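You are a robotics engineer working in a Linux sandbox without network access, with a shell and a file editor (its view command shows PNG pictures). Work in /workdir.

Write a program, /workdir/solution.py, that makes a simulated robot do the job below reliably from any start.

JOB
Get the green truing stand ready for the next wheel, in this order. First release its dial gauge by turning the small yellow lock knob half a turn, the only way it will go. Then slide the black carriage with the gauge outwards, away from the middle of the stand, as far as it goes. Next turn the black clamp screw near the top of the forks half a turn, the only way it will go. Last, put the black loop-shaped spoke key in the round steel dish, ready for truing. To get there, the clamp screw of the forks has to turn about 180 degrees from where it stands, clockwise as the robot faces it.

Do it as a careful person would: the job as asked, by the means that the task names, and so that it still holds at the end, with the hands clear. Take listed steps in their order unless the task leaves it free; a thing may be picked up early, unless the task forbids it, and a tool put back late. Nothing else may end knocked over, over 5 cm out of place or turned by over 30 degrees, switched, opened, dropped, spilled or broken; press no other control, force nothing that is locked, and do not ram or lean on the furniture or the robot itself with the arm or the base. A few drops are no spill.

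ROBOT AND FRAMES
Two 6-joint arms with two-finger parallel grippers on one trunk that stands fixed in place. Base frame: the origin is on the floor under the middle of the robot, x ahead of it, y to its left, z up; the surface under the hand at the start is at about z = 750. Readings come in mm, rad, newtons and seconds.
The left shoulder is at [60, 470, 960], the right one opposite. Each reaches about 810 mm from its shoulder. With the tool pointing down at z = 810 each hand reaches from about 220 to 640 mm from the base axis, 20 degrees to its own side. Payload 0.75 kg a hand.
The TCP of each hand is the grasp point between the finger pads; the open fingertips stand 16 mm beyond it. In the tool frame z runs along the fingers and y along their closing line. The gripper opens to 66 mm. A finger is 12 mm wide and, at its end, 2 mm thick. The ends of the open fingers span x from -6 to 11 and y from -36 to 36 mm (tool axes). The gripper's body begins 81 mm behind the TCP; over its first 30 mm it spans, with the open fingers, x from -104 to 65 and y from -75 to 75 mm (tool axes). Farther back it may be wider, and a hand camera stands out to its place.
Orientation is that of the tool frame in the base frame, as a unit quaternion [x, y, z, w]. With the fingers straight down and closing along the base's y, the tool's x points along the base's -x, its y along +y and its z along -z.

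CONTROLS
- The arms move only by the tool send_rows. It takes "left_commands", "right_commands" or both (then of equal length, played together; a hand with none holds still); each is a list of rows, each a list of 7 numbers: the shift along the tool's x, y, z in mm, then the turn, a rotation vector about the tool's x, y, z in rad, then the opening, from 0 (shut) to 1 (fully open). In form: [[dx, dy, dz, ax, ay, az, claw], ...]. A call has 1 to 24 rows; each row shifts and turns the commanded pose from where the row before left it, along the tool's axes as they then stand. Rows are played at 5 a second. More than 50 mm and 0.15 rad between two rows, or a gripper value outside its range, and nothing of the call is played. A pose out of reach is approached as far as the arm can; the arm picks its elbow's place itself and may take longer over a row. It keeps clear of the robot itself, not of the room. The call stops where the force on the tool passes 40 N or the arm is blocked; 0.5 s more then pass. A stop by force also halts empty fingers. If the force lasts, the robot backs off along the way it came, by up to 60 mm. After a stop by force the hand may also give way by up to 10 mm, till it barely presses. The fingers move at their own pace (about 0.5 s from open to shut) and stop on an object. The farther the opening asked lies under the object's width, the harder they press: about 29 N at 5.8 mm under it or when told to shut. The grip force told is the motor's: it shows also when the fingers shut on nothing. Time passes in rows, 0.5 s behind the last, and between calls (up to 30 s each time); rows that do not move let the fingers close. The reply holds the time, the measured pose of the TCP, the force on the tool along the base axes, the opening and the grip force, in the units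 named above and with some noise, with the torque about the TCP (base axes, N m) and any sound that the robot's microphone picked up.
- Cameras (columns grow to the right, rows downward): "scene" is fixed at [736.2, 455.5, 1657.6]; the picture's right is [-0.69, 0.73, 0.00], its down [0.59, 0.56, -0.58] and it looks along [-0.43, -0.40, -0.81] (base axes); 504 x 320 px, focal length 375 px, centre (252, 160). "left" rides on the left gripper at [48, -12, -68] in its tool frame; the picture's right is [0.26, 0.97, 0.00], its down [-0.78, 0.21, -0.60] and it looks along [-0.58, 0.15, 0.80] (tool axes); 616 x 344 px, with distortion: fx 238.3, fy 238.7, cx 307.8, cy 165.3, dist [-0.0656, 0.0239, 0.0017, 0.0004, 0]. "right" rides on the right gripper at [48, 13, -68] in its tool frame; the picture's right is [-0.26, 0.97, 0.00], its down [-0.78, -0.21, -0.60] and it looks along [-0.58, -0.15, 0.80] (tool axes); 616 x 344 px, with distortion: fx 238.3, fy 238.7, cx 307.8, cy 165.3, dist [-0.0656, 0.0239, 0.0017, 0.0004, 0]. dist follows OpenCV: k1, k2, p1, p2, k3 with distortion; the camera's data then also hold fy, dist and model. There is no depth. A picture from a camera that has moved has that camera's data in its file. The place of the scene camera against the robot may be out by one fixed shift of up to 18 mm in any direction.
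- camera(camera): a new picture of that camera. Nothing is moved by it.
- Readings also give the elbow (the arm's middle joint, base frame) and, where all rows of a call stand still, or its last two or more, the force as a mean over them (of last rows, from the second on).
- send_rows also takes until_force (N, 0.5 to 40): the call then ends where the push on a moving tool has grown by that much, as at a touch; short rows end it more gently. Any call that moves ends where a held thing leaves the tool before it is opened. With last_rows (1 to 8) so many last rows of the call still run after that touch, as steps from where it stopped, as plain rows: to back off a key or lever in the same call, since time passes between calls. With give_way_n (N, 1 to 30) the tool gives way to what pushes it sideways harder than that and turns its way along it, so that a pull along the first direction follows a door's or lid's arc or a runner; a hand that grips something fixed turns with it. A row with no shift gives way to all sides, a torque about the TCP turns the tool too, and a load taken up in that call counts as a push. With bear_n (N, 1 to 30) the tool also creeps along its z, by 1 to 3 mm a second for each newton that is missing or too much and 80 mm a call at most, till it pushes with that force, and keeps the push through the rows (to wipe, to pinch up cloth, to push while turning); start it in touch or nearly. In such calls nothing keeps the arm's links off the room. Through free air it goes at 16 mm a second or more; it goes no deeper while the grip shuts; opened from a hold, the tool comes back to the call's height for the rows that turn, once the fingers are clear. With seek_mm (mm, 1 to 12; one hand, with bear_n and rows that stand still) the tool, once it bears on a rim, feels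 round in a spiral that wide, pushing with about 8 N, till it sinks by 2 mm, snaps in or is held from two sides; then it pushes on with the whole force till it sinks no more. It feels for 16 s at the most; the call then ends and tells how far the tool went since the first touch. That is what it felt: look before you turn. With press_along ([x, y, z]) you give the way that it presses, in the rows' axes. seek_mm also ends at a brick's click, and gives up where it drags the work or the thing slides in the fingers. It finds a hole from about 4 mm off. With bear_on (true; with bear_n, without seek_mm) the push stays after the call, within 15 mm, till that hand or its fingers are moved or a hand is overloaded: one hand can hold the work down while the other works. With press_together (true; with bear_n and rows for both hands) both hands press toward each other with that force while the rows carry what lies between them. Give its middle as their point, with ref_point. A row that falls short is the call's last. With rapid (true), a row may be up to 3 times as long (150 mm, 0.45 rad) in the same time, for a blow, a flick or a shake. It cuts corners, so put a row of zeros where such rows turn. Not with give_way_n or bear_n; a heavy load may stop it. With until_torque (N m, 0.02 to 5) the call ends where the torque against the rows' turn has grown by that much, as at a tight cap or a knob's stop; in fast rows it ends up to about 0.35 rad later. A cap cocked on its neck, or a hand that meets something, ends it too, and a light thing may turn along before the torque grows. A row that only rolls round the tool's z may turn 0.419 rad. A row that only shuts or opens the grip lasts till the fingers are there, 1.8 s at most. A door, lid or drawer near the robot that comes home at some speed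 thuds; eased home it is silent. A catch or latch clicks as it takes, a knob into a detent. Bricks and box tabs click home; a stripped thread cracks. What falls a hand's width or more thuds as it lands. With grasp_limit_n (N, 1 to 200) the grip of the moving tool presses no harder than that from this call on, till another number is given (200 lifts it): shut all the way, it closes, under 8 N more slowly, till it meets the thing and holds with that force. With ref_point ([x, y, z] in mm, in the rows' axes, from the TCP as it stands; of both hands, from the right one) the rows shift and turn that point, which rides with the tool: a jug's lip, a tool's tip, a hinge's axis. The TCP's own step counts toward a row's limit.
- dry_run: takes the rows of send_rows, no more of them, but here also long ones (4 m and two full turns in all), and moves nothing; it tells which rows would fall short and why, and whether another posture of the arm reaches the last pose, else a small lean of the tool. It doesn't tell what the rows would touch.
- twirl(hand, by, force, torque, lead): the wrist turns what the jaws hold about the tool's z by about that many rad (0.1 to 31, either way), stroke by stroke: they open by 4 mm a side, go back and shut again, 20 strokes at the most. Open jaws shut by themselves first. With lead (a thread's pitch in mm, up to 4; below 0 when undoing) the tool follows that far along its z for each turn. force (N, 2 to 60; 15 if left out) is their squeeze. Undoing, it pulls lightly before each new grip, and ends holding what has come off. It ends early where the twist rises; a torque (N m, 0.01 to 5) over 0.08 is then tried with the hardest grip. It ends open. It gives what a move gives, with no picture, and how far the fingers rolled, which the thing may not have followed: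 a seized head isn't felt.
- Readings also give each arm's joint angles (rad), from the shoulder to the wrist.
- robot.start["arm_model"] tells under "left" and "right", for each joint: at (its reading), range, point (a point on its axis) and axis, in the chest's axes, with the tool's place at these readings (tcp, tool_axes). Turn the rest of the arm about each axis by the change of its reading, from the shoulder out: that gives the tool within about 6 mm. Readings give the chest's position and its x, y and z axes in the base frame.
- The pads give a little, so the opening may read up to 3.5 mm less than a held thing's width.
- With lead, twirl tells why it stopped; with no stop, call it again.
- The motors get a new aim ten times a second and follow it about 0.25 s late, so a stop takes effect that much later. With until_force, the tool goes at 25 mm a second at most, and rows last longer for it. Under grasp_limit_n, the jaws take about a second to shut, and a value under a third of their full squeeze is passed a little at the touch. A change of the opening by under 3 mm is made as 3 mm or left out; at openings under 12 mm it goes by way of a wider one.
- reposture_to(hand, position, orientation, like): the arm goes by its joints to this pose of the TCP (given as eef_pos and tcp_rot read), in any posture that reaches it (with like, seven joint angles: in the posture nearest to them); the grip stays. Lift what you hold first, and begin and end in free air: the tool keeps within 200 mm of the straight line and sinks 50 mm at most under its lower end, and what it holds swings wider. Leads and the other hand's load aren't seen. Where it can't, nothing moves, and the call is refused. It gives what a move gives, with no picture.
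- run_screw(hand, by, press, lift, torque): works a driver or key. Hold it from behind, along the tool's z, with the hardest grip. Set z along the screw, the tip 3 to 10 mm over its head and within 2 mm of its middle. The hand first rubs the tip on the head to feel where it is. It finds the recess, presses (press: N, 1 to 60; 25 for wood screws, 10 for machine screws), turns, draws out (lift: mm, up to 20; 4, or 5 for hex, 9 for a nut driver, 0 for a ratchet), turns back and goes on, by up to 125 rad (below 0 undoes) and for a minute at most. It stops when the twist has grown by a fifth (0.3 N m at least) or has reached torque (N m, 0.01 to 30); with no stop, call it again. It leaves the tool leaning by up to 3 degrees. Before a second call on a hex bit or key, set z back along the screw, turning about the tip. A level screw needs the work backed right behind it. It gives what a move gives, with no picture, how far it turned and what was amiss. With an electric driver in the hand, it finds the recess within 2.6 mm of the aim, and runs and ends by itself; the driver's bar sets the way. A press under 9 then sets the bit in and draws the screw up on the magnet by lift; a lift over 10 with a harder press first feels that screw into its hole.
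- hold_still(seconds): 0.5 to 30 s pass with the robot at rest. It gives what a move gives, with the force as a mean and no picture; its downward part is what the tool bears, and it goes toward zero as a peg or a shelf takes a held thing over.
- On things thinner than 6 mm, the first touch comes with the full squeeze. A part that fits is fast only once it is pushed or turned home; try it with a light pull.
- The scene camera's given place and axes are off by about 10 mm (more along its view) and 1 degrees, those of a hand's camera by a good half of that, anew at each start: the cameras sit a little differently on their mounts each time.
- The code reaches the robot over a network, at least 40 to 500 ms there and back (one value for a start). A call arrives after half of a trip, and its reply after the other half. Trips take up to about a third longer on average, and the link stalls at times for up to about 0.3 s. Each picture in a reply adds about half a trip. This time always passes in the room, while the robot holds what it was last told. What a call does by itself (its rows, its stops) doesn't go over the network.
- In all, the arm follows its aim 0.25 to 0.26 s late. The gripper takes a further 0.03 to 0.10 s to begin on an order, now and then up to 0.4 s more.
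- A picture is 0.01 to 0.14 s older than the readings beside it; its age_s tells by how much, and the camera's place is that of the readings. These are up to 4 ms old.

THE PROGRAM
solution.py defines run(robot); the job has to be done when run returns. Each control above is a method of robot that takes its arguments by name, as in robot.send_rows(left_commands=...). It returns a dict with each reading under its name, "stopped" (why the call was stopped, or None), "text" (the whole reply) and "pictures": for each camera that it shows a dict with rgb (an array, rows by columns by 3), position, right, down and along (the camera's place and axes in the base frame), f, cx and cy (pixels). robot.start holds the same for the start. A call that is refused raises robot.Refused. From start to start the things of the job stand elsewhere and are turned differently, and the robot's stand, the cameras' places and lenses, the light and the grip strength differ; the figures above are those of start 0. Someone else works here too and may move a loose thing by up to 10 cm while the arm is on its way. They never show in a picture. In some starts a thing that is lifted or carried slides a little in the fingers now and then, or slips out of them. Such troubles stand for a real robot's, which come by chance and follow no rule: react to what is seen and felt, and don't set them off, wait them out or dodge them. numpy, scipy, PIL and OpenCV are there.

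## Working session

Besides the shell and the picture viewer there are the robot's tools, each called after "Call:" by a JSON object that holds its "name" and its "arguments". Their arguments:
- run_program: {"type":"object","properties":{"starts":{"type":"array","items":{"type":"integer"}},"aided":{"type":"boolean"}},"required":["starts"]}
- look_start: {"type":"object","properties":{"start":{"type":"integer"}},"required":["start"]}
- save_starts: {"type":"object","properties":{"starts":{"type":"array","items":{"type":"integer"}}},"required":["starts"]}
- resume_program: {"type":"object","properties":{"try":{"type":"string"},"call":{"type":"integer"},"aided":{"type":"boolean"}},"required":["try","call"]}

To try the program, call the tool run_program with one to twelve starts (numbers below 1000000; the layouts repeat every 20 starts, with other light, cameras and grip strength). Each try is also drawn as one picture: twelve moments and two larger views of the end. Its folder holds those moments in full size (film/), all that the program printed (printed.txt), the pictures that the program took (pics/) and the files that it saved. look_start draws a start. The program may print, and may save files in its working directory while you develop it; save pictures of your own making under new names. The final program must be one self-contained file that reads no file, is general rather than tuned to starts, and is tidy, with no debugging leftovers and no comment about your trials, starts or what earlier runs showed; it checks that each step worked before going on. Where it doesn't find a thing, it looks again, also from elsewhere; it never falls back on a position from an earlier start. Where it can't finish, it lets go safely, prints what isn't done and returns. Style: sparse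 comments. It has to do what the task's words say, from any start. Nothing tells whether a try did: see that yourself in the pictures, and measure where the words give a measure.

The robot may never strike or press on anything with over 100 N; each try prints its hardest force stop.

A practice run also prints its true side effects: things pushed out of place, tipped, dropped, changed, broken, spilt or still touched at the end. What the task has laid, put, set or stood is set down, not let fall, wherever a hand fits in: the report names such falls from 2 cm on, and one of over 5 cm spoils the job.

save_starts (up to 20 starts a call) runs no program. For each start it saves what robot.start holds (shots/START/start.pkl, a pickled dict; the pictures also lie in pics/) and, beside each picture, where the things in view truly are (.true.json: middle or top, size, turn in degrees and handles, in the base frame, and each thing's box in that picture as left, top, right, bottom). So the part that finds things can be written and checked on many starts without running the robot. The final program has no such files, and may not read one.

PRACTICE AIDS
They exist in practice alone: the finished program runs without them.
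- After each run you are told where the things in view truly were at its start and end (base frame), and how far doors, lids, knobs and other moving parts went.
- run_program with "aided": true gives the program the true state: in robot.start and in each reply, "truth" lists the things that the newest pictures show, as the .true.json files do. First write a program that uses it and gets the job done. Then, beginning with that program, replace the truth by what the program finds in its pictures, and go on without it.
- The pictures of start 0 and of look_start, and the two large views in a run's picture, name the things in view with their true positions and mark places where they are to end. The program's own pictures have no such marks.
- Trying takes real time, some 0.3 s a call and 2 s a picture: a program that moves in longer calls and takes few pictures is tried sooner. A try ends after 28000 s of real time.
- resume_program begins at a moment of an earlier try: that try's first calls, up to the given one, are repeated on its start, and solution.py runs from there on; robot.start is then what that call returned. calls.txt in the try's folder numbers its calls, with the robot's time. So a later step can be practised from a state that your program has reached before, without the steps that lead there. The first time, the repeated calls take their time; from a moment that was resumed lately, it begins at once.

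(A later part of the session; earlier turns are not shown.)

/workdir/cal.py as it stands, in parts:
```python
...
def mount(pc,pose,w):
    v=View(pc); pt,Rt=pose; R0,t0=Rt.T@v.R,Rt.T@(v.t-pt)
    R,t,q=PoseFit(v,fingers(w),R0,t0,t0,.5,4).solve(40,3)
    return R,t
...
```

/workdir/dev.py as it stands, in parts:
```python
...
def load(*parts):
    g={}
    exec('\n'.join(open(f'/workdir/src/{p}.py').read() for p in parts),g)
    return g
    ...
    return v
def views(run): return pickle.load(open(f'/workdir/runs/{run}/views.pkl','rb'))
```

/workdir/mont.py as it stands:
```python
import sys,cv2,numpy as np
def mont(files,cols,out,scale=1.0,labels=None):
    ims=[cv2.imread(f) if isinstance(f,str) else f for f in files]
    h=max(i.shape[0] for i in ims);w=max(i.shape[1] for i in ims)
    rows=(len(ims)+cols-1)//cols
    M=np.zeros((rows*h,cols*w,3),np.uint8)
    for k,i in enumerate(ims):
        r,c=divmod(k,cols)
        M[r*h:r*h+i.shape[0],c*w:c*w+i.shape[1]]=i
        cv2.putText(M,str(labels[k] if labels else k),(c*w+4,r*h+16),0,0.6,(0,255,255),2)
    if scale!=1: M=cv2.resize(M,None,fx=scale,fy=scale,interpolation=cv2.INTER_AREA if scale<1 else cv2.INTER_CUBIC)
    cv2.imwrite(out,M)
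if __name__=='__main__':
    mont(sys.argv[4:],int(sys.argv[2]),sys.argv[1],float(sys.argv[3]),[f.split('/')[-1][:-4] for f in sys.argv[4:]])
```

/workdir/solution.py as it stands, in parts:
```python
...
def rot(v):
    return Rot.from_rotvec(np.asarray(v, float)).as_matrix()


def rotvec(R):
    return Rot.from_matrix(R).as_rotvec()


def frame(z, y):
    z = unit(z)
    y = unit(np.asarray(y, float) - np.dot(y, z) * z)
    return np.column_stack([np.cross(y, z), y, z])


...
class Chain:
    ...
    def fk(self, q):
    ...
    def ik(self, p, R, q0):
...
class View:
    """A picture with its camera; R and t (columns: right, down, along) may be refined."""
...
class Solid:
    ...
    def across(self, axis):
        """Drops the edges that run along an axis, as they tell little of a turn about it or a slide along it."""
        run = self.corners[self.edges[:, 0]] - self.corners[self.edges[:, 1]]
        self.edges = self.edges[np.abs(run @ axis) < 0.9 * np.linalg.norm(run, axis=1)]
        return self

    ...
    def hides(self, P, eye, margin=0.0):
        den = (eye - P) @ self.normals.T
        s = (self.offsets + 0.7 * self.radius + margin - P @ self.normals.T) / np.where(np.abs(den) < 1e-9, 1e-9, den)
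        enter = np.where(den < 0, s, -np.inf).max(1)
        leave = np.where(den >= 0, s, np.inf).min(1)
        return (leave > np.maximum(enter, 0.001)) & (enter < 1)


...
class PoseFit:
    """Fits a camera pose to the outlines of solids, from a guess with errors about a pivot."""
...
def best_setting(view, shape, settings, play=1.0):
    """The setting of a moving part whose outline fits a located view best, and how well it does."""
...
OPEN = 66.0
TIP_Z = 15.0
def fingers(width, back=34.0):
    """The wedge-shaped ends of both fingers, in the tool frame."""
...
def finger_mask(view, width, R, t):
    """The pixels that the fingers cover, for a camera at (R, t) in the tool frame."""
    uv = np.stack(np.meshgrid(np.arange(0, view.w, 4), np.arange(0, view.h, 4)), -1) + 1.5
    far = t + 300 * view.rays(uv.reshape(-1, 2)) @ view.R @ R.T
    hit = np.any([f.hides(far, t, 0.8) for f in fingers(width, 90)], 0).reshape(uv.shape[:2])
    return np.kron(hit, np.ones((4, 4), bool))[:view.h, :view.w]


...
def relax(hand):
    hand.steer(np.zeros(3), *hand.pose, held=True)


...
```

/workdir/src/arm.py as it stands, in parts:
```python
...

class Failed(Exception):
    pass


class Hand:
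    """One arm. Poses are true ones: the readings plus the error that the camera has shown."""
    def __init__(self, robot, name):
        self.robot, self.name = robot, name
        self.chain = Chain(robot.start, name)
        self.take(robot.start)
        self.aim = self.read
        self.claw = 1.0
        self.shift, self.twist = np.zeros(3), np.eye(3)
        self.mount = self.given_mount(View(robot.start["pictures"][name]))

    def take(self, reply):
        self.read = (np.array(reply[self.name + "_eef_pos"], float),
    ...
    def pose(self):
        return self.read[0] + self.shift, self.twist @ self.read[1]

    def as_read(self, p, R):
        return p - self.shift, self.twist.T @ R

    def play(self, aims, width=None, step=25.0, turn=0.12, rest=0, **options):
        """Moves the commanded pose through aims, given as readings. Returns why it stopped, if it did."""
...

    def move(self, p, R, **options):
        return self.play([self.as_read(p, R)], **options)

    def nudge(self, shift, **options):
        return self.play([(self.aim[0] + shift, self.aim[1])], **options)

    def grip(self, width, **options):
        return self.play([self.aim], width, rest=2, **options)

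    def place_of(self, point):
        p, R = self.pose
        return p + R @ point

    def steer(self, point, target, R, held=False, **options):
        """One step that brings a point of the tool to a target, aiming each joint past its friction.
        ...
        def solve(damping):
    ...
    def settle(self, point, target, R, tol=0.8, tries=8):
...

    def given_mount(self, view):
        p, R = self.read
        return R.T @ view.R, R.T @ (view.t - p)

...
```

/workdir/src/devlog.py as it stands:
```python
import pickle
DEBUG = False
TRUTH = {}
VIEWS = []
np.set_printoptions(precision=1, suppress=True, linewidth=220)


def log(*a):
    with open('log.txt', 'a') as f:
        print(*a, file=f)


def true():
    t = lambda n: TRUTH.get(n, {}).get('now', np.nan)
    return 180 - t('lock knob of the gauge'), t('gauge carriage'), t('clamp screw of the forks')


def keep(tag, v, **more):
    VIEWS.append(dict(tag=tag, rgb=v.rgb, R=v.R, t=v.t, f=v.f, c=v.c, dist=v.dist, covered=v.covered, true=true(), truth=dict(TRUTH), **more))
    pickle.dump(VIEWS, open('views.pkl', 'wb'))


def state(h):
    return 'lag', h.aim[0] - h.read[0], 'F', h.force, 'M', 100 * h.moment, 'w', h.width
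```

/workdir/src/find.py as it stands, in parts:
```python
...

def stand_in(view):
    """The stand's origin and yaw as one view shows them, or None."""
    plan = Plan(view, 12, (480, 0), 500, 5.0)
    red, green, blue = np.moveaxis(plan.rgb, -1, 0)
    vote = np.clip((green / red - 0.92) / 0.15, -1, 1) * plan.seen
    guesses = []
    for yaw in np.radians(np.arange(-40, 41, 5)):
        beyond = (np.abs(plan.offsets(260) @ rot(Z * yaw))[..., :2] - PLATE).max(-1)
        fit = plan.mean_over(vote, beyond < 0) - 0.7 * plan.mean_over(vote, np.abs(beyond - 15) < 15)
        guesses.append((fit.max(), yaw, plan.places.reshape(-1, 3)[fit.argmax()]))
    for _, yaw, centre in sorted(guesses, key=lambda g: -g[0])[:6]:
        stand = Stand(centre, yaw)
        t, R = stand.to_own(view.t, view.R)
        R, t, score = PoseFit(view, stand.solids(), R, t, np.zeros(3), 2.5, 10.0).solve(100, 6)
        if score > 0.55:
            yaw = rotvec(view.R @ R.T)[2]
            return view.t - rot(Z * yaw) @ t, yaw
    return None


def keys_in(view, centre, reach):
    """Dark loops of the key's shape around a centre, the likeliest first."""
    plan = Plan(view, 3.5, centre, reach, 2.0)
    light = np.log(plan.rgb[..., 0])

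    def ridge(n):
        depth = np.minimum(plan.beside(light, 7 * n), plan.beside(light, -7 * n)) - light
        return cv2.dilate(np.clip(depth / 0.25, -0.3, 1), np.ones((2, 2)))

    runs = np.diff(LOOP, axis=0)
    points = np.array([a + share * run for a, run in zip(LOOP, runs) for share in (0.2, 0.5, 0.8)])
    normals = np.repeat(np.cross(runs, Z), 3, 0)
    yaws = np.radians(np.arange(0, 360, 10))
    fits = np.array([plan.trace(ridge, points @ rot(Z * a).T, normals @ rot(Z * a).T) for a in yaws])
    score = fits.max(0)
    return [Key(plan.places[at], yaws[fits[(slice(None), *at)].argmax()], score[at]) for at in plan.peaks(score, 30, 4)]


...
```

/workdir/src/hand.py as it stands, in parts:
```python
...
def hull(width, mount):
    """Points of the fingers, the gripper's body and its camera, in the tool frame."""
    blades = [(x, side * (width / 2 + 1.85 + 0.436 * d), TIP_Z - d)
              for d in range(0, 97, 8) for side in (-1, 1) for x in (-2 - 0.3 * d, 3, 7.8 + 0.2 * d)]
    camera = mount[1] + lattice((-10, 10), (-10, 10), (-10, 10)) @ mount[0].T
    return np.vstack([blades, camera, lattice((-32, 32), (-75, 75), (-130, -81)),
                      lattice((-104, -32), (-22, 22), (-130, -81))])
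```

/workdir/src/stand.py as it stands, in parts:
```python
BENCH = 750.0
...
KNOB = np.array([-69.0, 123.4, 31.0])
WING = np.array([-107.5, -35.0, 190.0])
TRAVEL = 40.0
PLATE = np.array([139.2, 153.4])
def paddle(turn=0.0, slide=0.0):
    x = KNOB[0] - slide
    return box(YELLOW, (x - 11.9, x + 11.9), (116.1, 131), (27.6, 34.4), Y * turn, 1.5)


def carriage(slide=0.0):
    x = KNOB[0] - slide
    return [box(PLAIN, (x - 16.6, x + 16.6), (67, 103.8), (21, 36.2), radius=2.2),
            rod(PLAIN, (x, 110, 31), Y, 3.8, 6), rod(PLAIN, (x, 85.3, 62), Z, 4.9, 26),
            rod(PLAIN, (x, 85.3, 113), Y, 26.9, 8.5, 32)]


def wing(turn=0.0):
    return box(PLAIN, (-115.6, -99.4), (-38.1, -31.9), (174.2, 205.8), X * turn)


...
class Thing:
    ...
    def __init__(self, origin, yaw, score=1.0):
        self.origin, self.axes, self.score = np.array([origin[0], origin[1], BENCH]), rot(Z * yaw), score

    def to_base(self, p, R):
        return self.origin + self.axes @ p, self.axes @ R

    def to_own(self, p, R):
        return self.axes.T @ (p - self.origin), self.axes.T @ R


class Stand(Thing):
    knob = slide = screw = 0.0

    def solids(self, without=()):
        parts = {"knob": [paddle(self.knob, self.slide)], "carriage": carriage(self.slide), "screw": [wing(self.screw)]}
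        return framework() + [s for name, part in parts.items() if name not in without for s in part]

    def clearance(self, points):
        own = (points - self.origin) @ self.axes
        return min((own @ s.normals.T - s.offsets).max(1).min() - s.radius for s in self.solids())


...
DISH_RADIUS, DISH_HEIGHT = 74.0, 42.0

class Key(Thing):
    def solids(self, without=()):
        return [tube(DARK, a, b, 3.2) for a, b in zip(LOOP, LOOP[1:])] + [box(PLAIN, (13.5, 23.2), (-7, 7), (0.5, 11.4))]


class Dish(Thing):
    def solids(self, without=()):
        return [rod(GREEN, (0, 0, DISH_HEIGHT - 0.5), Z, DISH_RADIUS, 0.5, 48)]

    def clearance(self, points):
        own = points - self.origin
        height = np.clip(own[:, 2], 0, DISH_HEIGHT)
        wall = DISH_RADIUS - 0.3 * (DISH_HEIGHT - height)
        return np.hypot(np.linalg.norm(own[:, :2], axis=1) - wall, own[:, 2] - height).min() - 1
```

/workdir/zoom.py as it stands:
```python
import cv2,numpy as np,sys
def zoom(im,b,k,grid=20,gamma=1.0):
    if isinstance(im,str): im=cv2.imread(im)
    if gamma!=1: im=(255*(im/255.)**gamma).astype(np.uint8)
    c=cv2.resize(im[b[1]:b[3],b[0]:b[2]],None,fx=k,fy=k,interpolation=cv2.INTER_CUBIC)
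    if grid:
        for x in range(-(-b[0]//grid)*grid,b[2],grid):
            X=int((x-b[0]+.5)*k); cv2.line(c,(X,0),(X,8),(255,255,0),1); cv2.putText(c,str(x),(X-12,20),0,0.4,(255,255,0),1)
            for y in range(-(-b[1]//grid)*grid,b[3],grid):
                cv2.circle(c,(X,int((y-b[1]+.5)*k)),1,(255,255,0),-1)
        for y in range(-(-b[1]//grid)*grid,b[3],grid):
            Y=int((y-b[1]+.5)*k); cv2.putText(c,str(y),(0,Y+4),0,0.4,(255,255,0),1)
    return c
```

```bash
cd /workdir && cp src/job.py src/job_old.py && cp src/arm.py src/arm_old.py && python3 - <<'EOF'
s=open('/workdir/src/arm.py').read()
s=s.replace('''        self.shift, self.twist = np.zeros(3), np.eye(3)
        self.mount = self.given_mount(View(robot.start["pictures"][name]))
''','''        self.shift, self.twist = np.zeros(3), np.eye(3)
        self.shoulder, self.home = self.chain.point[1], self.joints
        self.mount = self.find_mount(View(robot.start["pictures"][name]))
''')
s=s.replace('''    def move(self, p, R, **options):
        return self.play([self.as_read(p, R)], **options)

    def nudge(self, shift, **options):
        return self.play([(self.aim[0] + shift, self.aim[1])], **options)

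    def grip(self, width, **options):
        return self.play([self.aim], width, rest=2, **options)
''','''    def move(self, *poses, **options):
        if self.play([self.as_read(*pose) for pose in poses], **options):
            raise Failed(f"the {self.name} arm was stopped on its way")

    def grip(self, width):
        self.play([self.aim], width, rest=2)

    def stretch(self, p, R):
        """How far the wrist lies from the shoulder at a pose of the tool."""
        return np.linalg.norm(p - 200 * R[:, 2] - self.shoulder)
''')
a=s.index('    def given_mount')
s=s[:a]+'''    def relax(self):
        self.steer(np.zeros(3), *self.pose, held=True)

    def back_out(self, distance):
        p, R = self.pose
        self.steer(np.zeros(3), p - distance * R[:, 2], R)

    def withdraw(self):
        """Lets go, backs out along the fingers, rises and parks in front of the shoulder."""
        p, R = self.pose
        if p[2] < PARKING[2] - 40:
            self.relax()
            self.grip(self.width + 6)
            p = p - 60 * R[:, 2]
            self.play([self.as_read(p, R), self.as_read([*p[:2], PARKING[2]], R)])
        goal = self.chain.ik(PARKING * [1, np.sign(self.shoulder[1]), 1], frame(-Z, Y), self.home)[0]
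        path = [self.chain.fk(q)[:2] for q in np.linspace(self.joints, goal, 9)[1:]]
        self.play([(np.maximum(p, [-np.inf, -np.inf, PARKING[2]]), R) for p, R in path], OPEN, step=35.0, turn=0.14)
        self.shift, self.twist = np.zeros(3), np.eye(3)

    def find_mount(self, view):
        """Finds the camera's true place on the hand from the outlines of the fingers."""
        p, R = self.read
        R, t = R.T @ view.R, R.T @ (view.t - p)
        *found, score = PoseFit(view, fingers(self.width), R, t, t, 0.5, 4.0).solve(40, 3)
        log(self.name, 'mount %.2f' % score, found[1], t)  # DEV
        return found if score > 0.3 else (R, t)

    def look(self):
        reply = self.robot.camera(camera=self.name)
        TRUTH.update({t['name']: t for t in (reply.get('truth') or [])})  # DEV
        view = View(reply["pictures"][self.name])
        p, R = self.pose
        view.R, view.t = R @ self.mount[0], p + R @ self.mount[1]
        view.covered = finger_mask(view, self.width, *self.mount)
        return view

    def correct(self, t, R):
        """Takes the camera to be truly at this pose."""
        R = R @ self.mount[0].T
        self.shift, self.twist = t - R @ self.mount[1] - self.read[0], R @ self.read[1].T
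'''
s=s.replace('''

class Failed''','''
PARKING = np.array([290.0, 320.0, 1070.0])
# Beyond this stretch the elbow is so straight that its friction reads as a large force.
EASY_STRETCH = 560.0


class Failed''')
open('/workdir/src/arm.py','w').write(s)

s=open('/workdir/src/stand.py').read()
s=s.replace('''        self.origin, self.axes, self.score = np.array([origin[0], origin[1], BENCH]), rot(Z * yaw), score
''','''        self.score = score
        self.put(origin, yaw)

    def put(self, origin, yaw):
        self.origin, self.yaw, self.axes = np.array([origin[0], origin[1], BENCH]), yaw, rot(Z * yaw)
''').replace('''    knob = slide = screw = 0.0
''','''    knob = slide = screw = 0.0
    screw_goal = None
''').replace('''class Key(Thing):
    def solids(self, without=()):''','''class Key(Thing):
    name = "spoke key"

    def solids(self):''').replace('''class Dish(Thing):
    def solids(self, without=()):''','''class Dish(Thing):
    name = "steel dish"

    def solids(self):''')
open('/workdir/src/stand.py','w').write(s)

s=open('/workdir/src/find.py').read()
a=s.index('    for _, yaw, centre in sorted');b=s.index('def keys_in')
s=s[:a]+'''    for _, yaw, centre in sorted(guesses, key=lambda g: -g[0])[:6]:
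        stand = Stand(centre, yaw)
        if fit_thing(view, stand, 2.5, 10.0)[2] > 0.55:
            return stand
    return None


'''+s[b:]
s=s.replace('''def stand_in(view):
    """The stand's origin and yaw as one view shows them, or None."""''','''def fit_thing(view, thing, sigma_turn, sigma_shift):
    """Moves a thing to where a view shows it. Returns the camera's pose with the bench level, and the fit."""
    t, R = thing.to_own(view.t, view.R)
    R, t, score = PoseFit(view, thing.solids(), R, t, np.zeros(3), sigma_turn, sigma_shift).solve()
    turn = view.R @ R.T
    yaw = np.arctan2(turn[1, 0] - turn[0, 1], turn[0, 0] + turn[1, 1])
    thing.put(view.t - rot(Z * yaw) @ t, yaw)
    return (*thing.to_base(t, R), score)


def stand_in(view):
    """The stand as one view shows it, or None."""''')
open('/workdir/src/find.py','w').write(s)
EOF
cat > src/job.py <<'EOF'
FINGERTIP = np.array([7.8, 0.0, TIP_Z])


def sight(hand, stand, without=(), wide=False):
    """Corrects the tool's pose by the stand in a new picture, which is returned in the stand's frame."""
    for attempt in range(4):
        if attempt >= 2:
            hand.back_out(20)
        view = hand.look()
        t, R = stand.to_own(view.t, view.R)
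        guess = view, stand.solids(without), R, t, stand.to_own(*hand.pose)[0]
        fit = PoseFit(*guess, 3.5, 12.0).solve(200, 8, 3) if wide else PoseFit(*guess, 1.0, 3.0).solve(60, 4)
        view.R, view.t, score = fit
        log('    sight %.2f' % score, 'W' * wide, end=' ')  # DEV
        if score > (0.5 if wide else 0.42):
            hand.correct(*stand.to_base(view.t, view.R))
            log(hand.shift, np.degrees(rotvec(hand.twist)))  # DEV
            return view
        keep('lost', view)  # DEV
        wide = True
    raise Failed("the stand was lost from view")


def read_turn(hand, stand, part, shape, expected):
    """The turn of a flat grip in degrees; it looks the same every half turn, so the nearest value counts."""
    view = sight(hand, stand, (part,))
    turn, score = best_setting(view, shape, np.radians(np.arange(0, 180, 6)))
    keep(part, view)  # DEV
    if score < 0.15:
        raise Failed(f"the {part} could not be made out")
    turn = np.degrees(turn)
    turn += 180 * np.round((expected - turn) / 180)
    setattr(stand, part, np.radians(turn))
    log('  %s %.1f (%.2f) true' % (part, turn, score), np.array(true()))  # DEV
    return turn


def close_in(hand, stand, point, place, R, stops):
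    """Brings a point of the tool along the fingers to a place on the stand, looking at each stop."""
    for out in stops:
        hand.settle(point, *stand.to_base(place - out * R[:, 2], R), tol=1.5)
        sight(hand, stand)
    target, R = stand.to_base(place, R)
    hand.settle(point, target, R)
    log('  in', hand.place_of(point) - target, *state(hand))  # DEV
    return np.linalg.norm(hand.place_of(point) - target) < 4


def lean(rise, roll=0.0):
    """The tool on the knob's side, camera underneath, raised and then rolled about the knob's axis (degrees)."""
    rise = np.radians(rise)
    return rot(Y * np.radians(roll)) @ frame([0, -np.cos(rise), -np.sin(rise)], X)


def before_knob(stand, out, *angles):
    R = lean(*angles)
    return stand.to_base(KNOB - stand.slide * X - out * R[:, 2], R)


def approach_knob(hand, stand, rise):
    hand.move(stand.to_base(KNOB + [0, 130, 230], lean(rise)), before_knob(stand, 130, rise), width=33, rest=2)
    sight(hand, stand, ("knob",), wide=True)
    hand.move(before_knob(stand, 70, rise), rest=2)


def read_knob(hand, stand, expected):
    return read_turn(hand, stand, "knob", lambda a: [paddle(a, stand.slide).across(Y)], expected)


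def knob_stroke(hand, stand, rise, first, last, depth, opening):
    """Pinches the knob and rolls the hand about its axis. Returns the knob's turn in degrees."""
    log('stroke %d %.0f %.0f' % (rise, first, last))  # DEV
    point = FINGERTIP - lean(rise).T @ [0, 0.08 * rise - 0.9, -depth]
    turn, R = np.degrees(stand.knob), lean(rise, first)
    hand.move(before_knob(stand, 48, rise, first), width=opening, rest=1)
    if close_in(hand, stand, point, KNOB + (0.5 - stand.slide) * X, R, (24, 9)):
        hand.grip(0)
        log('  shut', *state(hand))  # DEV
        for roll in np.linspace(first, last, int(np.ceil((last - first) / 6)) + 1)[1:]:
            if hand.width < 3 or np.linalg.norm(hand.force) > 35 or hand.moment @ stand.axes[:, 1] < -1.0:
                break
            here = stand.to_own(hand.place_of(point), R)[0]
            # Leaning on the carriage's inner stop keeps it from sliding before its turn.
            here[0] = KNOB[0] + 2.0
            if hand.steer(point, *stand.to_base(here, lean(rise, roll)), held=True):
                break
            log('  roll %.1f' % np.degrees(np.arctan2(-hand.pose[1][2, 1], hand.pose[1][0, 1])), *state(hand))  # DEV
        hand.relax()
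        hand.grip(opening + 2)
    turn = read_knob(hand, stand, min(turn + 20, 130) if turn > 60 else turn + 45)
    hand.back_out(45)
    return turn


def release_knob(hand, stand):
    """Turns the knob anticlockwise to its stop in short strokes; it lies too low for the hand to roll far.

    Strokes from above take it past upright, strokes from the robot's side lay it over, and a last one
    from above brings it home."""
    top = 21
    rise = next((r for r in (58, 54) if hand.stretch(*before_knob(stand, 0, r, top)) < EASY_STRETCH), 51)
    approach_knob(hand, stand, rise)
    turn = read_knob(hand, stand, min(np.degrees(stand.knob), 130))
    arc = [(rise, 5), (76, -10), (76, -35), (76, -55)]
    sideways = upright = False
    for _ in range(18):
        before = turn
        if sideways != ((98 if upright else 106) < turn < 154):
            sideways = not sideways
            path = arc if sideways else arc[::-1]
            hand.move(*[before_knob(stand, 75, *angles) for angles in path], rest=2)
            sight(hand, stand, wide=True)
        upright = not sideways and 25 <= turn < 154
        if sideways:
            first = np.clip(turn - 172, -63, -58)
            turn = knob_stroke(hand, stand, 76, first, first + 13 if turn < 113 else -34, 5.5, 29)
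        elif upright:
            turn = knob_stroke(hand, stand, rise, np.clip(turn - 60, -20, top - 10), top, 12, 29)
        elif turn < 25:
            turn = knob_stroke(hand, stand, rise, -20, top, 8, 32)
        else:
            turn = knob_stroke(hand, stand, rise, np.clip(turn - 180, -20, -6), max(160 - turn, 0) + 4, 7, 32)
        if turn > 177 or min(before, turn) > 171:
            return
    raise Failed("the lock knob would not turn to its stop")


def read_slide(hand, stand):
    def shape(slide):
        return [s.across(X) for s in carriage(slide) + [paddle(stand.knob, slide)]]

    view = sight(hand, stand, ("knob", "carriage"))
    stand.slide, score = best_setting(view, shape, np.arange(-2, TRAVEL + 4, 2.0), 0.15)
    keep('slide', view)  # DEV
    log('  slide %.1f (%.2f) true' % (stand.slide, score), np.array(true()))  # DEV
    if score < 0.2:
        raise Failed("the carriage could not be made out")
    return stand.slide


def pull_carriage(hand, stand, R):
    begin = here = stand.to_own(hand.place_of(FINGERTIP), R)[0]
    to_go, stalled = TRAVEL - stand.slide, 0
    for _ in range(26):
        gone = begin[0] - here[0]
        if hand.steer(FINGERTIP, *stand.to_base(begin - X * np.clip(to_go - 3, gone + 1.5, gone + 7), R)):
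            break
        before, here = here, stand.to_own(hand.place_of(FINGERTIP), R)[0]
        log('  pull', here - begin, *state(hand))  # DEV
        stalled = stalled + 1 if before[0] - here[0] < 0.4 else 0
        if stalled >= (2 if gone > to_go - 3 else 4):
            break
    stand.slide += begin[0] - here[0]


def slide_carriage(hand, stand):
    """Pinches the carriage's foot and draws it along the rail until it stops."""
    R = lean(52)
    approach_knob(hand, stand, 52)
    read_slide(hand, stand)
    for _ in range(4):
        place = np.array([KNOB[0] - stand.slide, 98.0, 25.0])
        hand.move(stand.to_base(place - 60 * R[:, 2], R), width=46)
        if close_in(hand, stand, FINGERTIP, place, R, (35, 15)):
            hand.grip(20)
            log('  shut', *state(hand))  # DEV
            if hand.width > 26:
                pull_carriage(hand, stand, R)
            hand.relax()
            hand.grip(46)
        hand.back_out(45)
        if read_slide(hand, stand) > TRAVEL - 1.5:
            return
    raise Failed("the carriage did not reach its outer stop")


def facing_screw(roll):
    return rot(X * np.radians(roll)) @ frame(X, -Y)


def read_screw(hand, stand, expected):
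    return read_turn(hand, stand, "screw", lambda a: [wing(a).across(X)], expected)


def turn_screw(hand, stand):
    """Pinches the wing of the clamp screw and rolls it half a turn clockwise."""
    point = np.array([2.0, 0.0, 9.0])
    route = [(WING + [-130, -30, 90], frame([1, 0, -1], Y))]
    route += [(WING - 90 * X, facing_screw(roll)) for roll in (180, 120, 60, 0)]
    hand.move(*[stand.to_base(*pose) for pose in route], width=24, rest=2)
    sight(hand, stand, ("screw",), wide=True)
    hand.settle(point, *stand.to_base(WING - 45 * X, facing_screw(0)), tol=2)
    turn = read_screw(hand, stand, np.degrees(stand.screw))
    if stand.screw_goal is None:
        stand.screw_goal = turn + 180
    goal = stand.screw_goal
    roll = 0
    for _ in range(5):
        if abs(turn - goal) < 8:
            return
        hand.move(*[stand.to_base(WING - 50 * X, facing_screw(r)) for r in ((roll + turn) / 2, turn)], width=24)
        roll = turn
        if close_in(hand, stand, point, WING, facing_screw(turn), (24,)):
            hand.grip(0)
            log('  shut', *state(hand))  # DEV
            for aim in np.linspace(turn, goal, int(abs(goal - turn) / 13) + 2)[1:]:
                if not 3 < hand.width < 12:
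                    break
                if hand.steer(point, hand.place_of(point), stand.axes @ facing_screw(aim), held=True):
                    break
                roll = aim
                stand.screw = np.radians(roll)
                log('  roll %.1f' % np.degrees(np.arctan2(-hand.pose[1][2, 1], -hand.pose[1][1, 1])), *state(hand))  # DEV
            hand.relax()
            hand.grip(24)
        hand.back_out(40)
        turn = read_screw(hand, stand, roll)
    if abs(turn - goal) >= 8:
        raise Failed("the clamp screw would not make its half turn")
EOF
cat > src/key.py <<'EOF'
KEY_GRIP = np.array([-10.0, 0.0, 0.0])
KEY_OPENING = 60.0
CARRY_HEIGHT = 72.0


def downward(heading, tilt):
    """Fingers down, with the camera behind them as seen along the heading; tilt (degrees) points them ahead."""
    return rot(Z * heading) @ rot(-Y * np.radians(tilt)) @ frame(-Z, Y)


def lowest_tip(R):
    return min((FINGERTIP, FINGERTIP - 9.8 * X), key=lambda tip: R[2] @ tip)


def bearing(hand, place):
    return np.arctan2(*(place - hand.shoulder)[1::-1])


def wrapped(angle):
    return (angle + np.pi) % (2 * np.pi) - np.pi


def strain(hand, place, heading, tilt, others):
    """How awkward it is to have the fingertips at a place: near other things, far out or far turned."""
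    R = downward(heading, tilt)
    p = place - R @ lowest_tip(R)
    points = p + hull(KEY_OPENING, hand.mount) @ R.T
    clearance = min(thing.clearance(points) for thing in others)
    turn = abs(np.degrees(wrapped(heading - bearing(hand, place))))
    return (max(22 - clearance, 0) + 3 * max(6 - clearance, 0) + max(hand.stretch(p, R) - EASY_STRETCH + 10, 0)
            + 0.1 * abs(tilt) + 0.02 * turn + 2 * max(turn - 105, 0))


def look_over(hand, stand, place):
    """Brings the camera to where it sees a place on the bench from above, clear of the fingers."""
    heading = bearing(hand, place)
    back = rot(Z * heading)[:, 0]
    poses = [(np.array([*place[:2], BENCH + height]) - behind * back, tilt)
             for height, behind, tilt in ((150, 60, 0), (150, 110, 10), (150, 170, 22), (220, 130, 10))]
    tips, tilt = min(poses, key=lambda pose: strain(hand, pose[0], heading, pose[1], [stand]))
    R = downward(heading, tilt)
    hand.move((tips - TIP_Z * R[:, 2], R), rest=2)


def spot(hand, finder, near, reach, stand):
    """Looks for a loose thing around a place; its size and shape also correct the hand's height and tilt."""
    view = hand.look()
    keep('spot', view, near=near, finder=finder.__name__)  # DEV
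    for thing in finder(view, near, reach):
        if thing.score > 0.55 and not stand.hides(thing.origin, view.t):
            t, R, score = fit_thing(view, thing, np.array([1.5, 1.5, 6.0]), 5.0)
            log('    spot %s %.2f %.2f' % (thing.name, thing.score, score), thing.origin, '%.0f' % np.degrees(thing.yaw), end=' ')  # DEV
            if score > 0.45:
                hand.correct(t, R)
                log(hand.shift, np.degrees(rotvec(hand.twist)))  # DEV
                return thing
    log('    not spotted')  # DEV
    return None


def search(hand, finder, stand, last_seen=None):
    """Finds a loose thing: where it was last seen, where the scene camera hints, then all over the hand's reach."""
    side = np.array([1, np.sign(hand.shoulder[1]), 1])

    def places():
        if last_seen is not None:
            yield last_seen
        scene = View(hand.robot.camera(camera="scene")["pictures"]["scene"])
        keep('scene', scene)  # DEV
        for thing in finder(scene, side * [420, 220, 0], 280):
            if (thing.score > 0.5 and not stand.hides(thing.origin, scene.t)
                    and 200 < np.linalg.norm((thing.origin - hand.shoulder)[:2]) < 720):
                yield thing.origin
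        for x, y in ((330, 300), (300, 130), (450, 180), (570, 200), (540, 350), (420, 430)):
            yield side * [x, y, BENCH]

    for place in places():
        log('  look at', place)  # DEV
        look_over(hand, stand, place)
        thing = spot(hand, finder, place, 200, stand)
        if thing and np.linalg.norm(thing.origin - place) > 60:
            look_over(hand, stand, thing.origin)
            thing = spot(hand, finder, thing.origin, 130, stand)
        if thing:
            return thing
    return None


def touch_down(hand, tip, place, R):
    """Lowers the fingertips onto a place in small steps, until they sink no more."""
    hand.settle(tip, place + 6 * Z, R, tol=1.5)
    for _ in range(8):
        height = hand.place_of(tip)[2]
        if hand.steer(tip, np.array([*place[:2], height - 2.5]), R):
            break
        log('  down', hand.place_of(tip) - place, *state(hand))  # DEV
        if height - hand.place_of(tip)[2] < 0.8 and height < place[2] + 3:
            break
    return hand.place_of(tip)[2] - place[2]


def choose_drop(hand, stand, dish, tilt, heading):
    """A place on the dish's floor and a heading for the hand, near its present one."""
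    ahead = bearing(hand, dish.origin)
    options = []
    for short in (0, 12, 24):
        place = dish.origin + 2 * Z - short * rot(Z * ahead)[:, 0]
        for aim in ahead + np.radians(np.arange(-90, 91, 22.5)):
            swing = abs(np.degrees(wrapped(aim - heading)))
            cost = strain(hand, place, aim, tilt, [stand, dish]) + 0.2 * short + 0.02 * swing + max(swing - 100, 0)
            options.append((cost, place, aim))
    return min(options, key=lambda option: option[0])


def choose_grasp(hand, stand, key, dish):
    """The heading and tilt for a grip across the loop's straight sides that also suits setting it down."""
    place = key.origin + key.axes @ KEY_GRIP
    options = [(strain(hand, place, heading, tilt, [stand, dish]) + choose_drop(hand, stand, dish, tilt, heading)[0],
                heading, tilt) for heading in (key.yaw, key.yaw + np.pi) for tilt in (-20, -10, 0, 10, 20)]
    log('  grasps', np.array([o[0] for o in options]))  # DEV
    return min(options)[1:]


def holds_key(hand):
    return hand.width > 30


def pick_key(hand, stand, key, dish):
    """Grips the key and lifts it. Returns the hand's heading and tilt, or None if the key is not held."""
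    heading, tilt = choose_grasp(hand, stand, key, dish)
    log('pick', np.degrees(wrapped(heading - bearing(hand, key.origin))), tilt)  # DEV
    offset, R = heading - key.yaw, downward(heading, tilt)
    tip = lowest_tip(R)
    hand.move((key.origin - 160 * R[:, 2], R), width=KEY_OPENING)
    for out in (60, 22):
        hand.settle(tip, key.origin + key.axes @ KEY_GRIP - out * R[:, 2], R, tol=2)
        seen = spot(hand, keys_in, key.origin, 60, stand)
        if not seen or np.linalg.norm(seen.origin - key.origin) > 25 or abs(wrapped(seen.yaw - key.yaw)) > 0.3:
            return None
        key, heading = seen, seen.yaw + offset
        R = downward(heading, tilt)
    place = key.origin + key.axes @ KEY_GRIP
    if touch_down(hand, tip, place, R) > 5:
        return None
    hand.grip(0)
    log('  shut', *state(hand))  # DEV
    hand.steer(tip, place + 15 * Z, R)
    log('  lifted', hand.place_of(tip) - place, *state(hand))  # DEV
    return (heading, tilt) if holds_key(hand) else None


def carry(hand, tip, place, R):
    hand.move((np.array([*place[:2], BENCH + CARRY_HEIGHT]) - R @ tip, R), step=18.0, turn=0.09)
    hand.steer(tip, np.array([*place[:2], BENCH + CARRY_HEIGHT]), R)
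    log('  carried', hand.place_of(tip), *state(hand))  # DEV


def lay_key(hand, stand, dish, heading, tilt):
    """Carries the key over the dish, looks at the dish again and sets the key on its floor."""
    R = downward(heading, tilt)
    tip = lowest_tip(R)
    carry(hand, tip, hand.place_of(tip), R)
    own = stand.to_own(hand.place_of(tip), R)[0]
    if own[1] < PLATE[1] + 70:
        carry(hand, tip, stand.to_base(np.array([own[0], PLATE[1] + 70, 0]), R)[0], R)
    for _ in range(4):
        _, place, heading = choose_drop(hand, stand, dish, tilt, heading)
        R = downward(heading, tilt)
        if not holds_key(hand):
            return
        carry(hand, tip, place, R)
        seen = spot(hand, dishes_in, dish.origin, 120, stand)
        if seen and np.linalg.norm(seen.origin - dish.origin) < 25:
            place = place + seen.origin - dish.origin
            dish.put(seen.origin, 0.0)
            break
        seen = seen or search(hand, dishes_in, stand, dish.origin)
        if not seen:
            raise Failed("the steel dish was not found")
        dish.put(seen.origin, 0.0)
    else:
        raise Failed("the steel dish did not stay in place")
    if holds_key(hand):
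        hand.settle(tip, np.array([*place[:2], BENCH + 55]), R, tol=3)
        touch_down(hand, tip, place, R)
        log('  release', *state(hand))  # DEV
        hand.grip(hand.width + 12)


def rise_clear(hand):
    p, R = hand.pose
    if p[2] < BENCH + 150:
        hand.move(([*p[:2], BENCH + 165], R))
    hand.grip(OPEN)


def put_key_in_dish(hand, stand):
    dish = search(hand, dishes_in, stand)
    if not dish:
        raise Failed("the steel dish was not found")
    last_seen = None
    for _ in range(8):
        key = search(hand, keys_in, stand, last_seen)
        if not key:
            raise Failed("the spoke key was not found")
        if np.linalg.norm(key.origin - dish.origin) < 130:
            dish = spot(hand, dishes_in, dish.origin, 120, stand) or dish
            if np.linalg.norm(key.origin - dish.origin) < DISH_RADIUS - 25:
                return
        grasp = pick_key(hand, stand, key, dish)
        if grasp:
            lay_key(hand, stand, dish, *grasp)
        last_seen = hand.pose[0] * [1, 1, 0] + BENCH * Z
        rise_clear(hand)
    raise Failed("the spoke key would not stay in the fingers")
EOF
cat > src/main.py <<'EOF'
def find_stand(robot, hands, pictures):
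    """Places the stand by the scene camera and a hand's camera, and by more pictures if those miss it."""
    views = [View(pictures[name]) for name in ("scene", "right")]
    for attempt in range(3):
        found = [stand for stand in map(stand_in, views) if stand]
        if found:
            log('stand', *[s.origin for s in found], np.degrees([s.yaw for s in found]))  # DEV
            return np.mean([stand.origin for stand in found], 0), found[0].yaw
        views = [View(robot.camera(camera="scene")["pictures"]["scene"])]
        for hand in hands:
            hand.withdraw()
            heading = bearing(hand, np.array([450.0 + 100 * attempt, 0, 0]))
            hand.move((hand.pose[0], downward(heading, 10 * attempt)), rest=2)
            views.append(hand.look())
    raise Failed("the truing stand was not found")


def run(robot):
    left, right = Hand(robot, "left"), Hand(robot, "right")
    steps = [("release the gauge's lock knob", left, release_knob),
             ("slide the carriage outwards", left, slide_carriage),
             ("turn the clamp screw half a turn", right, turn_screw),
             ("put the spoke key in the dish", left, put_key_in_dish)]
    steps = steps[FIRST:]  # DEV
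    setbacks = 0
    try:
        stand = Stand(*find_stand(robot, (left, right), robot.start["pictures"]))
        if FIRST >= 2 and RESUMED: stand.knob, stand.slide = np.pi, 40.0  # DEV
        right.withdraw()
        while steps:
            _, hand, step = steps[0]
            log('==', steps[0][0])  # DEV
            try:
                step(hand, stand)
                steps.pop(0)
                setbacks = 0
            except (Failed, robot.Refused):
                log('SETBACK', traceback.format_exc())  # DEV
                setbacks += 1
                if setbacks == 3:
                    raise
            finally:
                hand.withdraw()
            if setbacks:
                scene = View(robot.camera(camera="scene")["pictures"]["scene"])
                seen = stand_in(scene)
                if seen and np.linalg.norm(seen.origin - stand.origin) > 35:
                    stand.put(seen.origin, seen.yaw)
    except (Failed, robot.Refused) as why:
        print(f"Stopped, as {why}. Not done: {'; '.join(text for text, _, _ in steps)}.")
EOF
python3 - <<'EOF'
s=open('/workdir/src/stand.py').read()
s=s.replace('''    def clearance(self, points):
        own = (points - self.origin) @ self.axes
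''','''    def hides(self, place, eye):
        """Whether a place on the bench lies under or behind the stand."""
        place, eye = (np.array([place, eye]) - self.origin) @ self.axes
        return any(s.hides(place[None] + 4 * Z, eye, 3.0)[0] for s in self.solids())

    def clearance(self, points):
        own = (points - self.origin) @ self.axes
''')
open('/workdir/src/stand.py','w').write(s)
s=open('/workdir/src/devlog.py').read()
s=s.replace("import pickle\n","import pickle, traceback\nFIRST = 0\nRESUMED = False\n").replace("def log(*a):","def log(*a, end='\\n'):").replace("print(*a, file=f)","print(*a, file=f, end=end)")
s=s.replace("    pickle.dump(VIEWS, open('views.pkl', 'wb'))","    with open('views.pkl', 'ab') as f:\n        pickle.dump(VIEWS.pop(), f)")
s=s.replace("return 'lag', h.aim[0] - h.read[0], 'F', h.force, 'M', 100 * h.moment, 'w', h.width","return 'lag', np.round(h.aim[0] - h.read[0]).astype(int), 'F', np.round(h.force).astype(int), '%.0f' % np.linalg.norm(h.force), 'w', h.width")
open('/workdir/src/devlog.py','w').write(s)
s=open('/workdir/dev.py').read()
s=s[:s.index('def views(run)')]+'''def views(run):
    out=[]
    with open(glob.glob(f'/workdir/runs/{run}*')[0]+'/views.pkl','rb') as f:
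        while True:
            try: d=pickle.load(f)
            except EOFError: return out
            out+=d if isinstance(d,list) else [d]
'''
open('/workdir/dev.py','w').write(s)
EOF
cat > build.sh <<'EOF'
#!/bin/bash
# ./build.sh [FIRST]  -> development build with logging
cd /workdir/src; for p in kin cam fit hand stand find arm devlog job key main; do cat $p.py; echo; echo; done | sed "s/^FIRST = 0/FIRST = ${1:-0}/" > ../solution.py
EOF
cat > t16.py <<'EOF'
from dev import *
import time
g=load('kin','cam','fit','hand','stand','find','arm','devlog','job','key','main'); globals().update({k:v for k,v in g.items() if k not in('log','keep')})
g['log']=lambda *a,**k:None
class Rb: pass
for s in range(20):
    d=pickle.load(open(f'shots/{s}/start.pkl','rb'));rb=Rb();rb.start=d;h=Hand(rb,'left')
    th={t['name']:t for t in json.load(open(f'shots/{s}/pics/000_scene.true.json'))['things']}
    S=Stand(th['truing stand']['centre'],0);S.slide=40;D=Dish(th['steel parts dish']['centre'],0);K=Key(th['spoke key']['centre'],np.radians(th['spoke key']['yaw']))
    t0=time.time();hd,tilt=choose_grasp(h,S,K,D);c,pl,aim=choose_drop(h,S,D,tilt,hd);dt=time.time()-t0
    def info(place,hd):
        R=downward(hd,tilt);p=place-R@lowest_tip(R);P=p+hull(60,h.mount)@R.T
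        q,e=h.chain.ik(p,R,np.r_[h.home[:6],0])
        return 'turn %4.0f clS %3.0f clD %3.0f str %3.0f j2 %.2f j6 %.2f j7 %5.2f e%.0f'%(np.degrees(wrapped(hd-bearing(h,place))),S.clearance(P),D.clearance(P),h.stretch(p,R),q[1],q[5],q[6],e)
    print('%2d tilt %3d'%(s,tilt),info(K.origin+K.axes@KEY_GRIP,hd),'| short %2.0f'%np.linalg.norm((pl-D.origin)[:2]),info(pl,aim),'%.1fs'%dt)
EOF
python3 t16.py
```

```text
 0 tilt   0 turn    6 clS  33 clD 122 str 406 j2 0.54 j6 0.74 j7  0.10 e0 | short  0 turn    0 clS 139 clD  17 str 494 j2 0.75 j6 0.96 j7 -0.00 e0 0.7s
 1 tilt  10 turn  -43 clS 119 clD  21 str 383 j2 0.49 j6 0.57 j7 -0.98 e0 | short  0 turn  -22 clS 181 clD  18 str 498 j2 0.77 j6 0.81 j7 -0.48 e0 0.7s
 2 tilt   0 turn   78 clS  76 clD 137 str 314 j2 0.35 j6 0.54 j7  1.33 e0 | short  0 turn   45 clS 113 clD  17 str 542 j2 0.91 j6 1.12 j7  0.77 e0 0.7s
 3 tilt   0 turn   76 clS 113 clD  30 str 327 j2 0.38 j6 0.57 j7  1.30 e0 | short  0 turn   22 clS  69 clD  17 str 490 j2 0.74 j6 0.95 j7  0.39 e0 0.7s
 4 tilt   0 turn  -40 clS  41 clD  43 str 533 j2 0.87 j6 1.08 j7 -0.68 e0 | short  0 turn    0 clS 141 clD  17 str 522 j2 0.83 j6 1.05 j7 -0.00 e0 0.7s
 5 tilt   0 turn  102 clS  70 clD 109 str 419 j2 0.57 j6 0.76 j7  1.76 e0 | short  0 turn   22 clS 190 clD  17 str 475 j2 0.70 j6 0.91 j7  0.39 e0 0.7s
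 6 tilt   0 turn  -10 clS  85 clD  57 str 304 j2 0.33 j6 0.53 j7 -0.16 e0 | short  0 turn    0 clS  75 clD  17 str 474 j2 0.70 j6 0.90 j7 -0.00 e0 0.7s
 7 tilt -20 turn  -82 clS   4 clD 252 str 492 j2 0.77 j6 1.06 j7 -1.08 e0 | short  0 turn  -68 clS  91 clD   9 str 547 j2 0.95 j6 1.30 j7 -0.94 e0 0.7s
 8 tilt  10 turn  -18 clS  43 clD 117 str 363 j2 0.45 j6 0.48 j7 -0.44 e0 | short  0 turn    0 clS  66 clD  18 str 519 j2 0.83 j6 0.86 j7 -0.00 e0 0.7s
 9 tilt   0 turn   93 clS  73 clD 134 str 392 j2 0.51 j6 0.70 j7  1.60 e0 | short  0 turn    0 clS 172 clD  17 str 463 j2 0.67 j6 0.88 j7 -0.00 e0 0.7s
10 tilt   0 turn   44 clS 110 clD  63 str 347 j2 0.42 j6 0.61 j7  0.75 e0 | short  0 turn   22 clS  69 clD  17 str 549 j2 0.93 j6 1.14 j7  0.39 e0 0.7s
11 tilt  10 turn   10 clS  42 clD  65 str 459 j2 0.67 j6 0.69 j7  0.22 e0 | short 12 turn    0 clS  74 clD  14 str 546 j2 0.92 j6 0.95 j7 -0.00 e0 0.7s
12 tilt  20 turn  -45 clS  94 clD  75 str 420 j2 0.59 j6 0.58 j7 -1.31 e0 | short  0 turn  -22 clS 118 clD  13 str 543 j2 0.93 j6 0.79 j7 -0.56 e0 0.7s
13 tilt  10 turn   79 clS  27 clD  71 str 554 j2 0.96 j6 1.14 j7  1.50 e0 | short  0 turn    0 clS 141 clD  18 str 552 j2 0.95 j6 0.98 j7 -0.00 e0 0.7s
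14 tilt  10 turn  -32 clS 113 clD 128 str 339 j2 0.40 j6 0.45 j7 -0.80 e0 | short  0 turn    0 clS 171 clD  18 str 549 j2 0.93 j6 0.96 j7 -0.00 e0 0.7s
15 tilt   0 turn  -60 clS  60 clD 248 str 395 j2 0.51 j6 0.71 j7 -1.03 e0 | short  0 turn  -90 clS  86 clD  17 str 549 j2 0.93 j6 1.14 j7 -1.56 e0 0.7s
16 tilt   0 turn  -49 clS  84 clD  50 str 305 j2 0.33 j6 0.53 j7 -0.84 e0 | short  0 turn  -22 clS  46 clD  17 str 491 j2 0.74 j6 0.95 j7 -0.39 e0 0.7s
17 tilt  20 turn  -20 clS 170 clD 116 str 330 j2 0.41 j6 0.26 j7 -0.94 e0 | short  0 turn    0 clS  71 clD  13 str 553 j2 0.97 j6 0.79 j7 -0.00 e0 0.7s
18 tilt  10 turn   84 clS  59 clD 190 str 455 j2 0.66 j6 0.85 j7  1.68 e0 | short  0 turn    0 clS 142 clD  18 str 551 j2 0.94 j6 0.98 j7 -0.00 e0 0.7s
19 tilt  20 turn  -55 clS  87 clD  12 str 446 j2 0.65 j6 0.70 j7 -1.45 e0 | short  0 turn    0 clS  52 clD  12 str 534 j2 0.89 j6 0.72 j7 -0.00 e0 0.7s
```

```bash
cd /workdir && cat > t17.py <<'EOF'
from dev import *
g=load('kin','cam','fit','hand','stand','find','arm','devlog','job','key','main'); globals().update({k:v for k,v in g.items() if k not in('log','keep')})
g['log']=lambda *a,**k:None
class Rb: pass
def setup(s,n):
    d=pickle.load(open(f'shots/{s}/start.pkl','rb'));rb=Rb();rb.start=d;h=Hand(rb,n)
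    th={t['name']:t for t in json.load(open(f'shots/{s}/pics/000_scene.true.json'))['things']}
    S=Stand(th['truing stand']['centre'],0);S.slide=40;D=Dish(th['steel parts dish']['centre'],0);K=Key(th['spoke key']['centre'],np.radians(th['spoke key']['yaw']))
    return h,S,D,K
h,S,D,K=setup(7,'left')
for hd in (K.yaw,K.yaw+np.pi):
    for tilt in (-30,-20,-10,0,10,20,30):
        R=downward(hd,tilt);p=K.origin+K.axes@KEY_GRIP-R@lowest_tip(R);H=hull(60,h.mount);P=p+H@R.T
        c=np.array([S.clearance(x[None]) for x in P]);print('%4.0f'%np.degrees(wrapped(hd-bearing(h,K.origin))),tilt,'%.0f'%c.min(),H[c.argmin()].round(),end=' | ')
    print()
def follow(h,q,poses):
    p,R=h.chain.fk(q)[:2]
    for p1,R1 in poses:
        w=rotvec(R.T@R1)
        for s in np.linspace(0,1,13)[1:]: q,e=h.chain.ik(p+s*(p1-p),R@rot(s*w),q)
        p,R=p1,R1
    return q,e
def park(h,S,q):
    p,R=h.chain.fk(q)[:2];p=p-60*R[:,2]
    q,e=follow(h,q,[(p,R),(np.array([*p[:2],PARKING[2]]),R)])
    goal=h.chain.ik(PARKING*[1,np.sign(h.shoulder[1]),1],frame(-Z,Y),h.home)[0]
    path=[h.chain.fk(x)[:2] for x in np.linspace(q,goal,9)[1:]];path=[(np.maximum(p,[-np.inf,-np.inf,PARKING[2]]),R) for p,R in path]
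    q2,e2=follow(h,q,path)
    return 'q',q.round(1),'e%.0f'%e,'cl %.0f'%min(S.clearance(p+hull(66,h.mount)@R.T) for p,R in path),'xmax %.0f ymin %.0f zmax %.0f'%(max(p[0] for p,R in path),min(abs(p[1]) for p,R in path),max(p[2] for p,R in path)),'dq %.2f'%np.abs(q2-goal).max()
for s in (16,19,5,7):
    h,S,D,K=setup(s,'right')
    q0=h.chain.ik(PARKING*[1,-1,1],frame(-Z,Y),h.home)[0]
    route=[(WING+[-130,-30,90],frame([1,0,-1],Y))]+[(WING-90*X,facing_screw(r)) for r in (180,120,60,0)]+[(WING-45*X,facing_screw(0))]
    q,e=follow(h,q0,[S.to_base(*x) for x in route]);print(s,'R0  ',q.round(1),*park(h,S,q))
    q,e=follow(h,q,[S.to_base(WING-45*X,facing_screw(r)) for r in (90,180)]);print(s,'R180',*park(h,S,q))
    h,S,D,K=setup(s,'left');S.slide=0
    q,e=follow(h,h.home,[S.to_base(KNOB+[0,130,230],lean(51)),before_knob(S,45,51,0)]);print(s,'Lup ',*park(h,S,q))
    q,e=follow(h,q,[before_knob(S,45,76,-10),before_knob(S,45,76,-63)]);print(s,'Lsid',q.round(2),*park(h,S,q))
EOF
python3 t17.py
```

```text
 -81 -30 17 [ 32.  75. -81.] |  -81 -20 4 [ 32.  75. -81.] |  -81 -10 -7 [ 32.  75. -81.] |  -81 0 -6 [  21.   75. -101.] |  -81 10 -6 [ 11.  75. -91.] |  -81 20 -8 [-11.  75. -91.] |  -81 30 -8 [-32.  75. -91.] | 
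  99 -30 -8 [ 32. -75. -81.] |   99 -20 -8 [  21.  -75. -101.] |   99 -10 -8 [   0.  -75. -101.] |   99 0 -8 [ -11.  -75. -110.] |   99 10 -8 [ -32.  -75. -101.] |   99 20 -0 [-32. -75. -81.] |   99 30 13 [-32. -75. -81.] | 
16 R0   [ 1.5  0.5  0.   2.  -1.7  1.5 -0.6] q [ 1.6  0.2  0.   2.  -1.5  1.6 -1. ] e0 cl 71 xmax 314 ymin 150 zmax 1070 dq 0.00
16 R180 q [ 1.6  0.2  0.   2.  -1.5  1.6  2.2] e0 cl 58 xmax 314 ymin 150 zmax 1070 dq 0.00
16 Lup  q [ 0.6  0.1  0.   1.6  0.6  1.1 -1.1] e0 cl 157 xmax 368 ymin 146 zmax 1070 dq 0.00
16 Lsid [ 1.3  0.7  0.   2.  -1.9  0.9  1.2] q [ 1.4  0.   0.   1.9 -1.2  1.   0.3] e0 cl 131 xmax 341 ymin 129 zmax 1070 dq 0.00
19 R0   [ 1.2  0.5  0.   2.1 -1.9  1.4 -0.5] q [ 1.3  0.1  0.   2.1 -1.7  1.4 -0.9] e0 cl 86 xmax 368 ymin 204 zmax 1070 dq 0.00
19 R180 q [ 1.3  0.1  0.   2.1 -1.7  1.4  2.2] e0 cl 91 xmax 368 ymin 204 zmax 1070 dq 0.00
19 Lup  q [ 0.6  0.5  0.   0.9  0.6  1.3 -1. ] e0 cl 165 xmax 460 ymin 100 zmax 1083 dq 0.00
19 Lsid [ 1.1  0.8  0.   1.6 -1.9  0.8  0.9] q [ 1.2  0.2  0.   1.6 -1.2  0.9  0.1] e0 cl 137 xmax 413 ymin 89 zmax 1070 dq 0.00
5 R0   [ 1.3  0.4  0.   2.4 -1.9  1.5 -0.4] q [ 1.5 -0.1  0.   2.3 -1.6  1.5 -0.9] e0 cl 81 xmax 322 ymin 244 zmax 1070 dq 0.00
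5 R180 q [ 1.5 -0.1  0.   2.3 -1.6  1.5  2.3] e0 cl 87 xmax 322 ymin 244 zmax 1070 dq 0.00
5 Lup  q [ 0.7  0.5  0.   1.   0.5  1.2 -0.9] e0 cl 165 xmax 420 ymin 59 zmax 1080 dq 0.00
5 Lsid [ 1.2  0.9  0.   1.5 -1.6  0.8  0.8] q [ 1.3  0.3  0.   1.4 -1.2  1.   0.1] e0 cl 132 xmax 387 ymin 42 zmax 1070 dq 0.00
7 R0   [ 1.3  0.5  0.   2.  -1.8  1.4 -0.6] q [ 1.5  0.2  0.   2.  -1.6  1.5 -1. ] e0 cl 73 xmax 343 ymin 155 zmax 1070 dq 0.00
7 R180 q [ 1.5  0.2  0.   2.  -1.6  1.5  2.2] e0 cl 71 xmax 343 ymin 155 zmax 1070 dq 0.00
7 Lup  q [ 0.5  0.2  0.   1.4  0.6  1.2 -1.2] e0 cl 157 xmax 412 ymin 145 zmax 1070 dq 0.00
7 Lsid [ 1.1  0.7  0.   1.9 -2.   0.8  1.2] q [ 1.3  0.   0.   1.9 -1.2  0.9  0.2] e0 cl 135 xmax 372 ymin 132 zmax 1070 dq 0.00
```

```bash
cd /workdir && sed -i 's/for tilt in (-20, -10, 0, 10, 20)/for tilt in range(-30, 31, 10)/' src/key.py && ./build.sh && python3 -m pyflakes solution.py 2>/dev/null; python3 -c "import solution"
```

```text
(no output)
```

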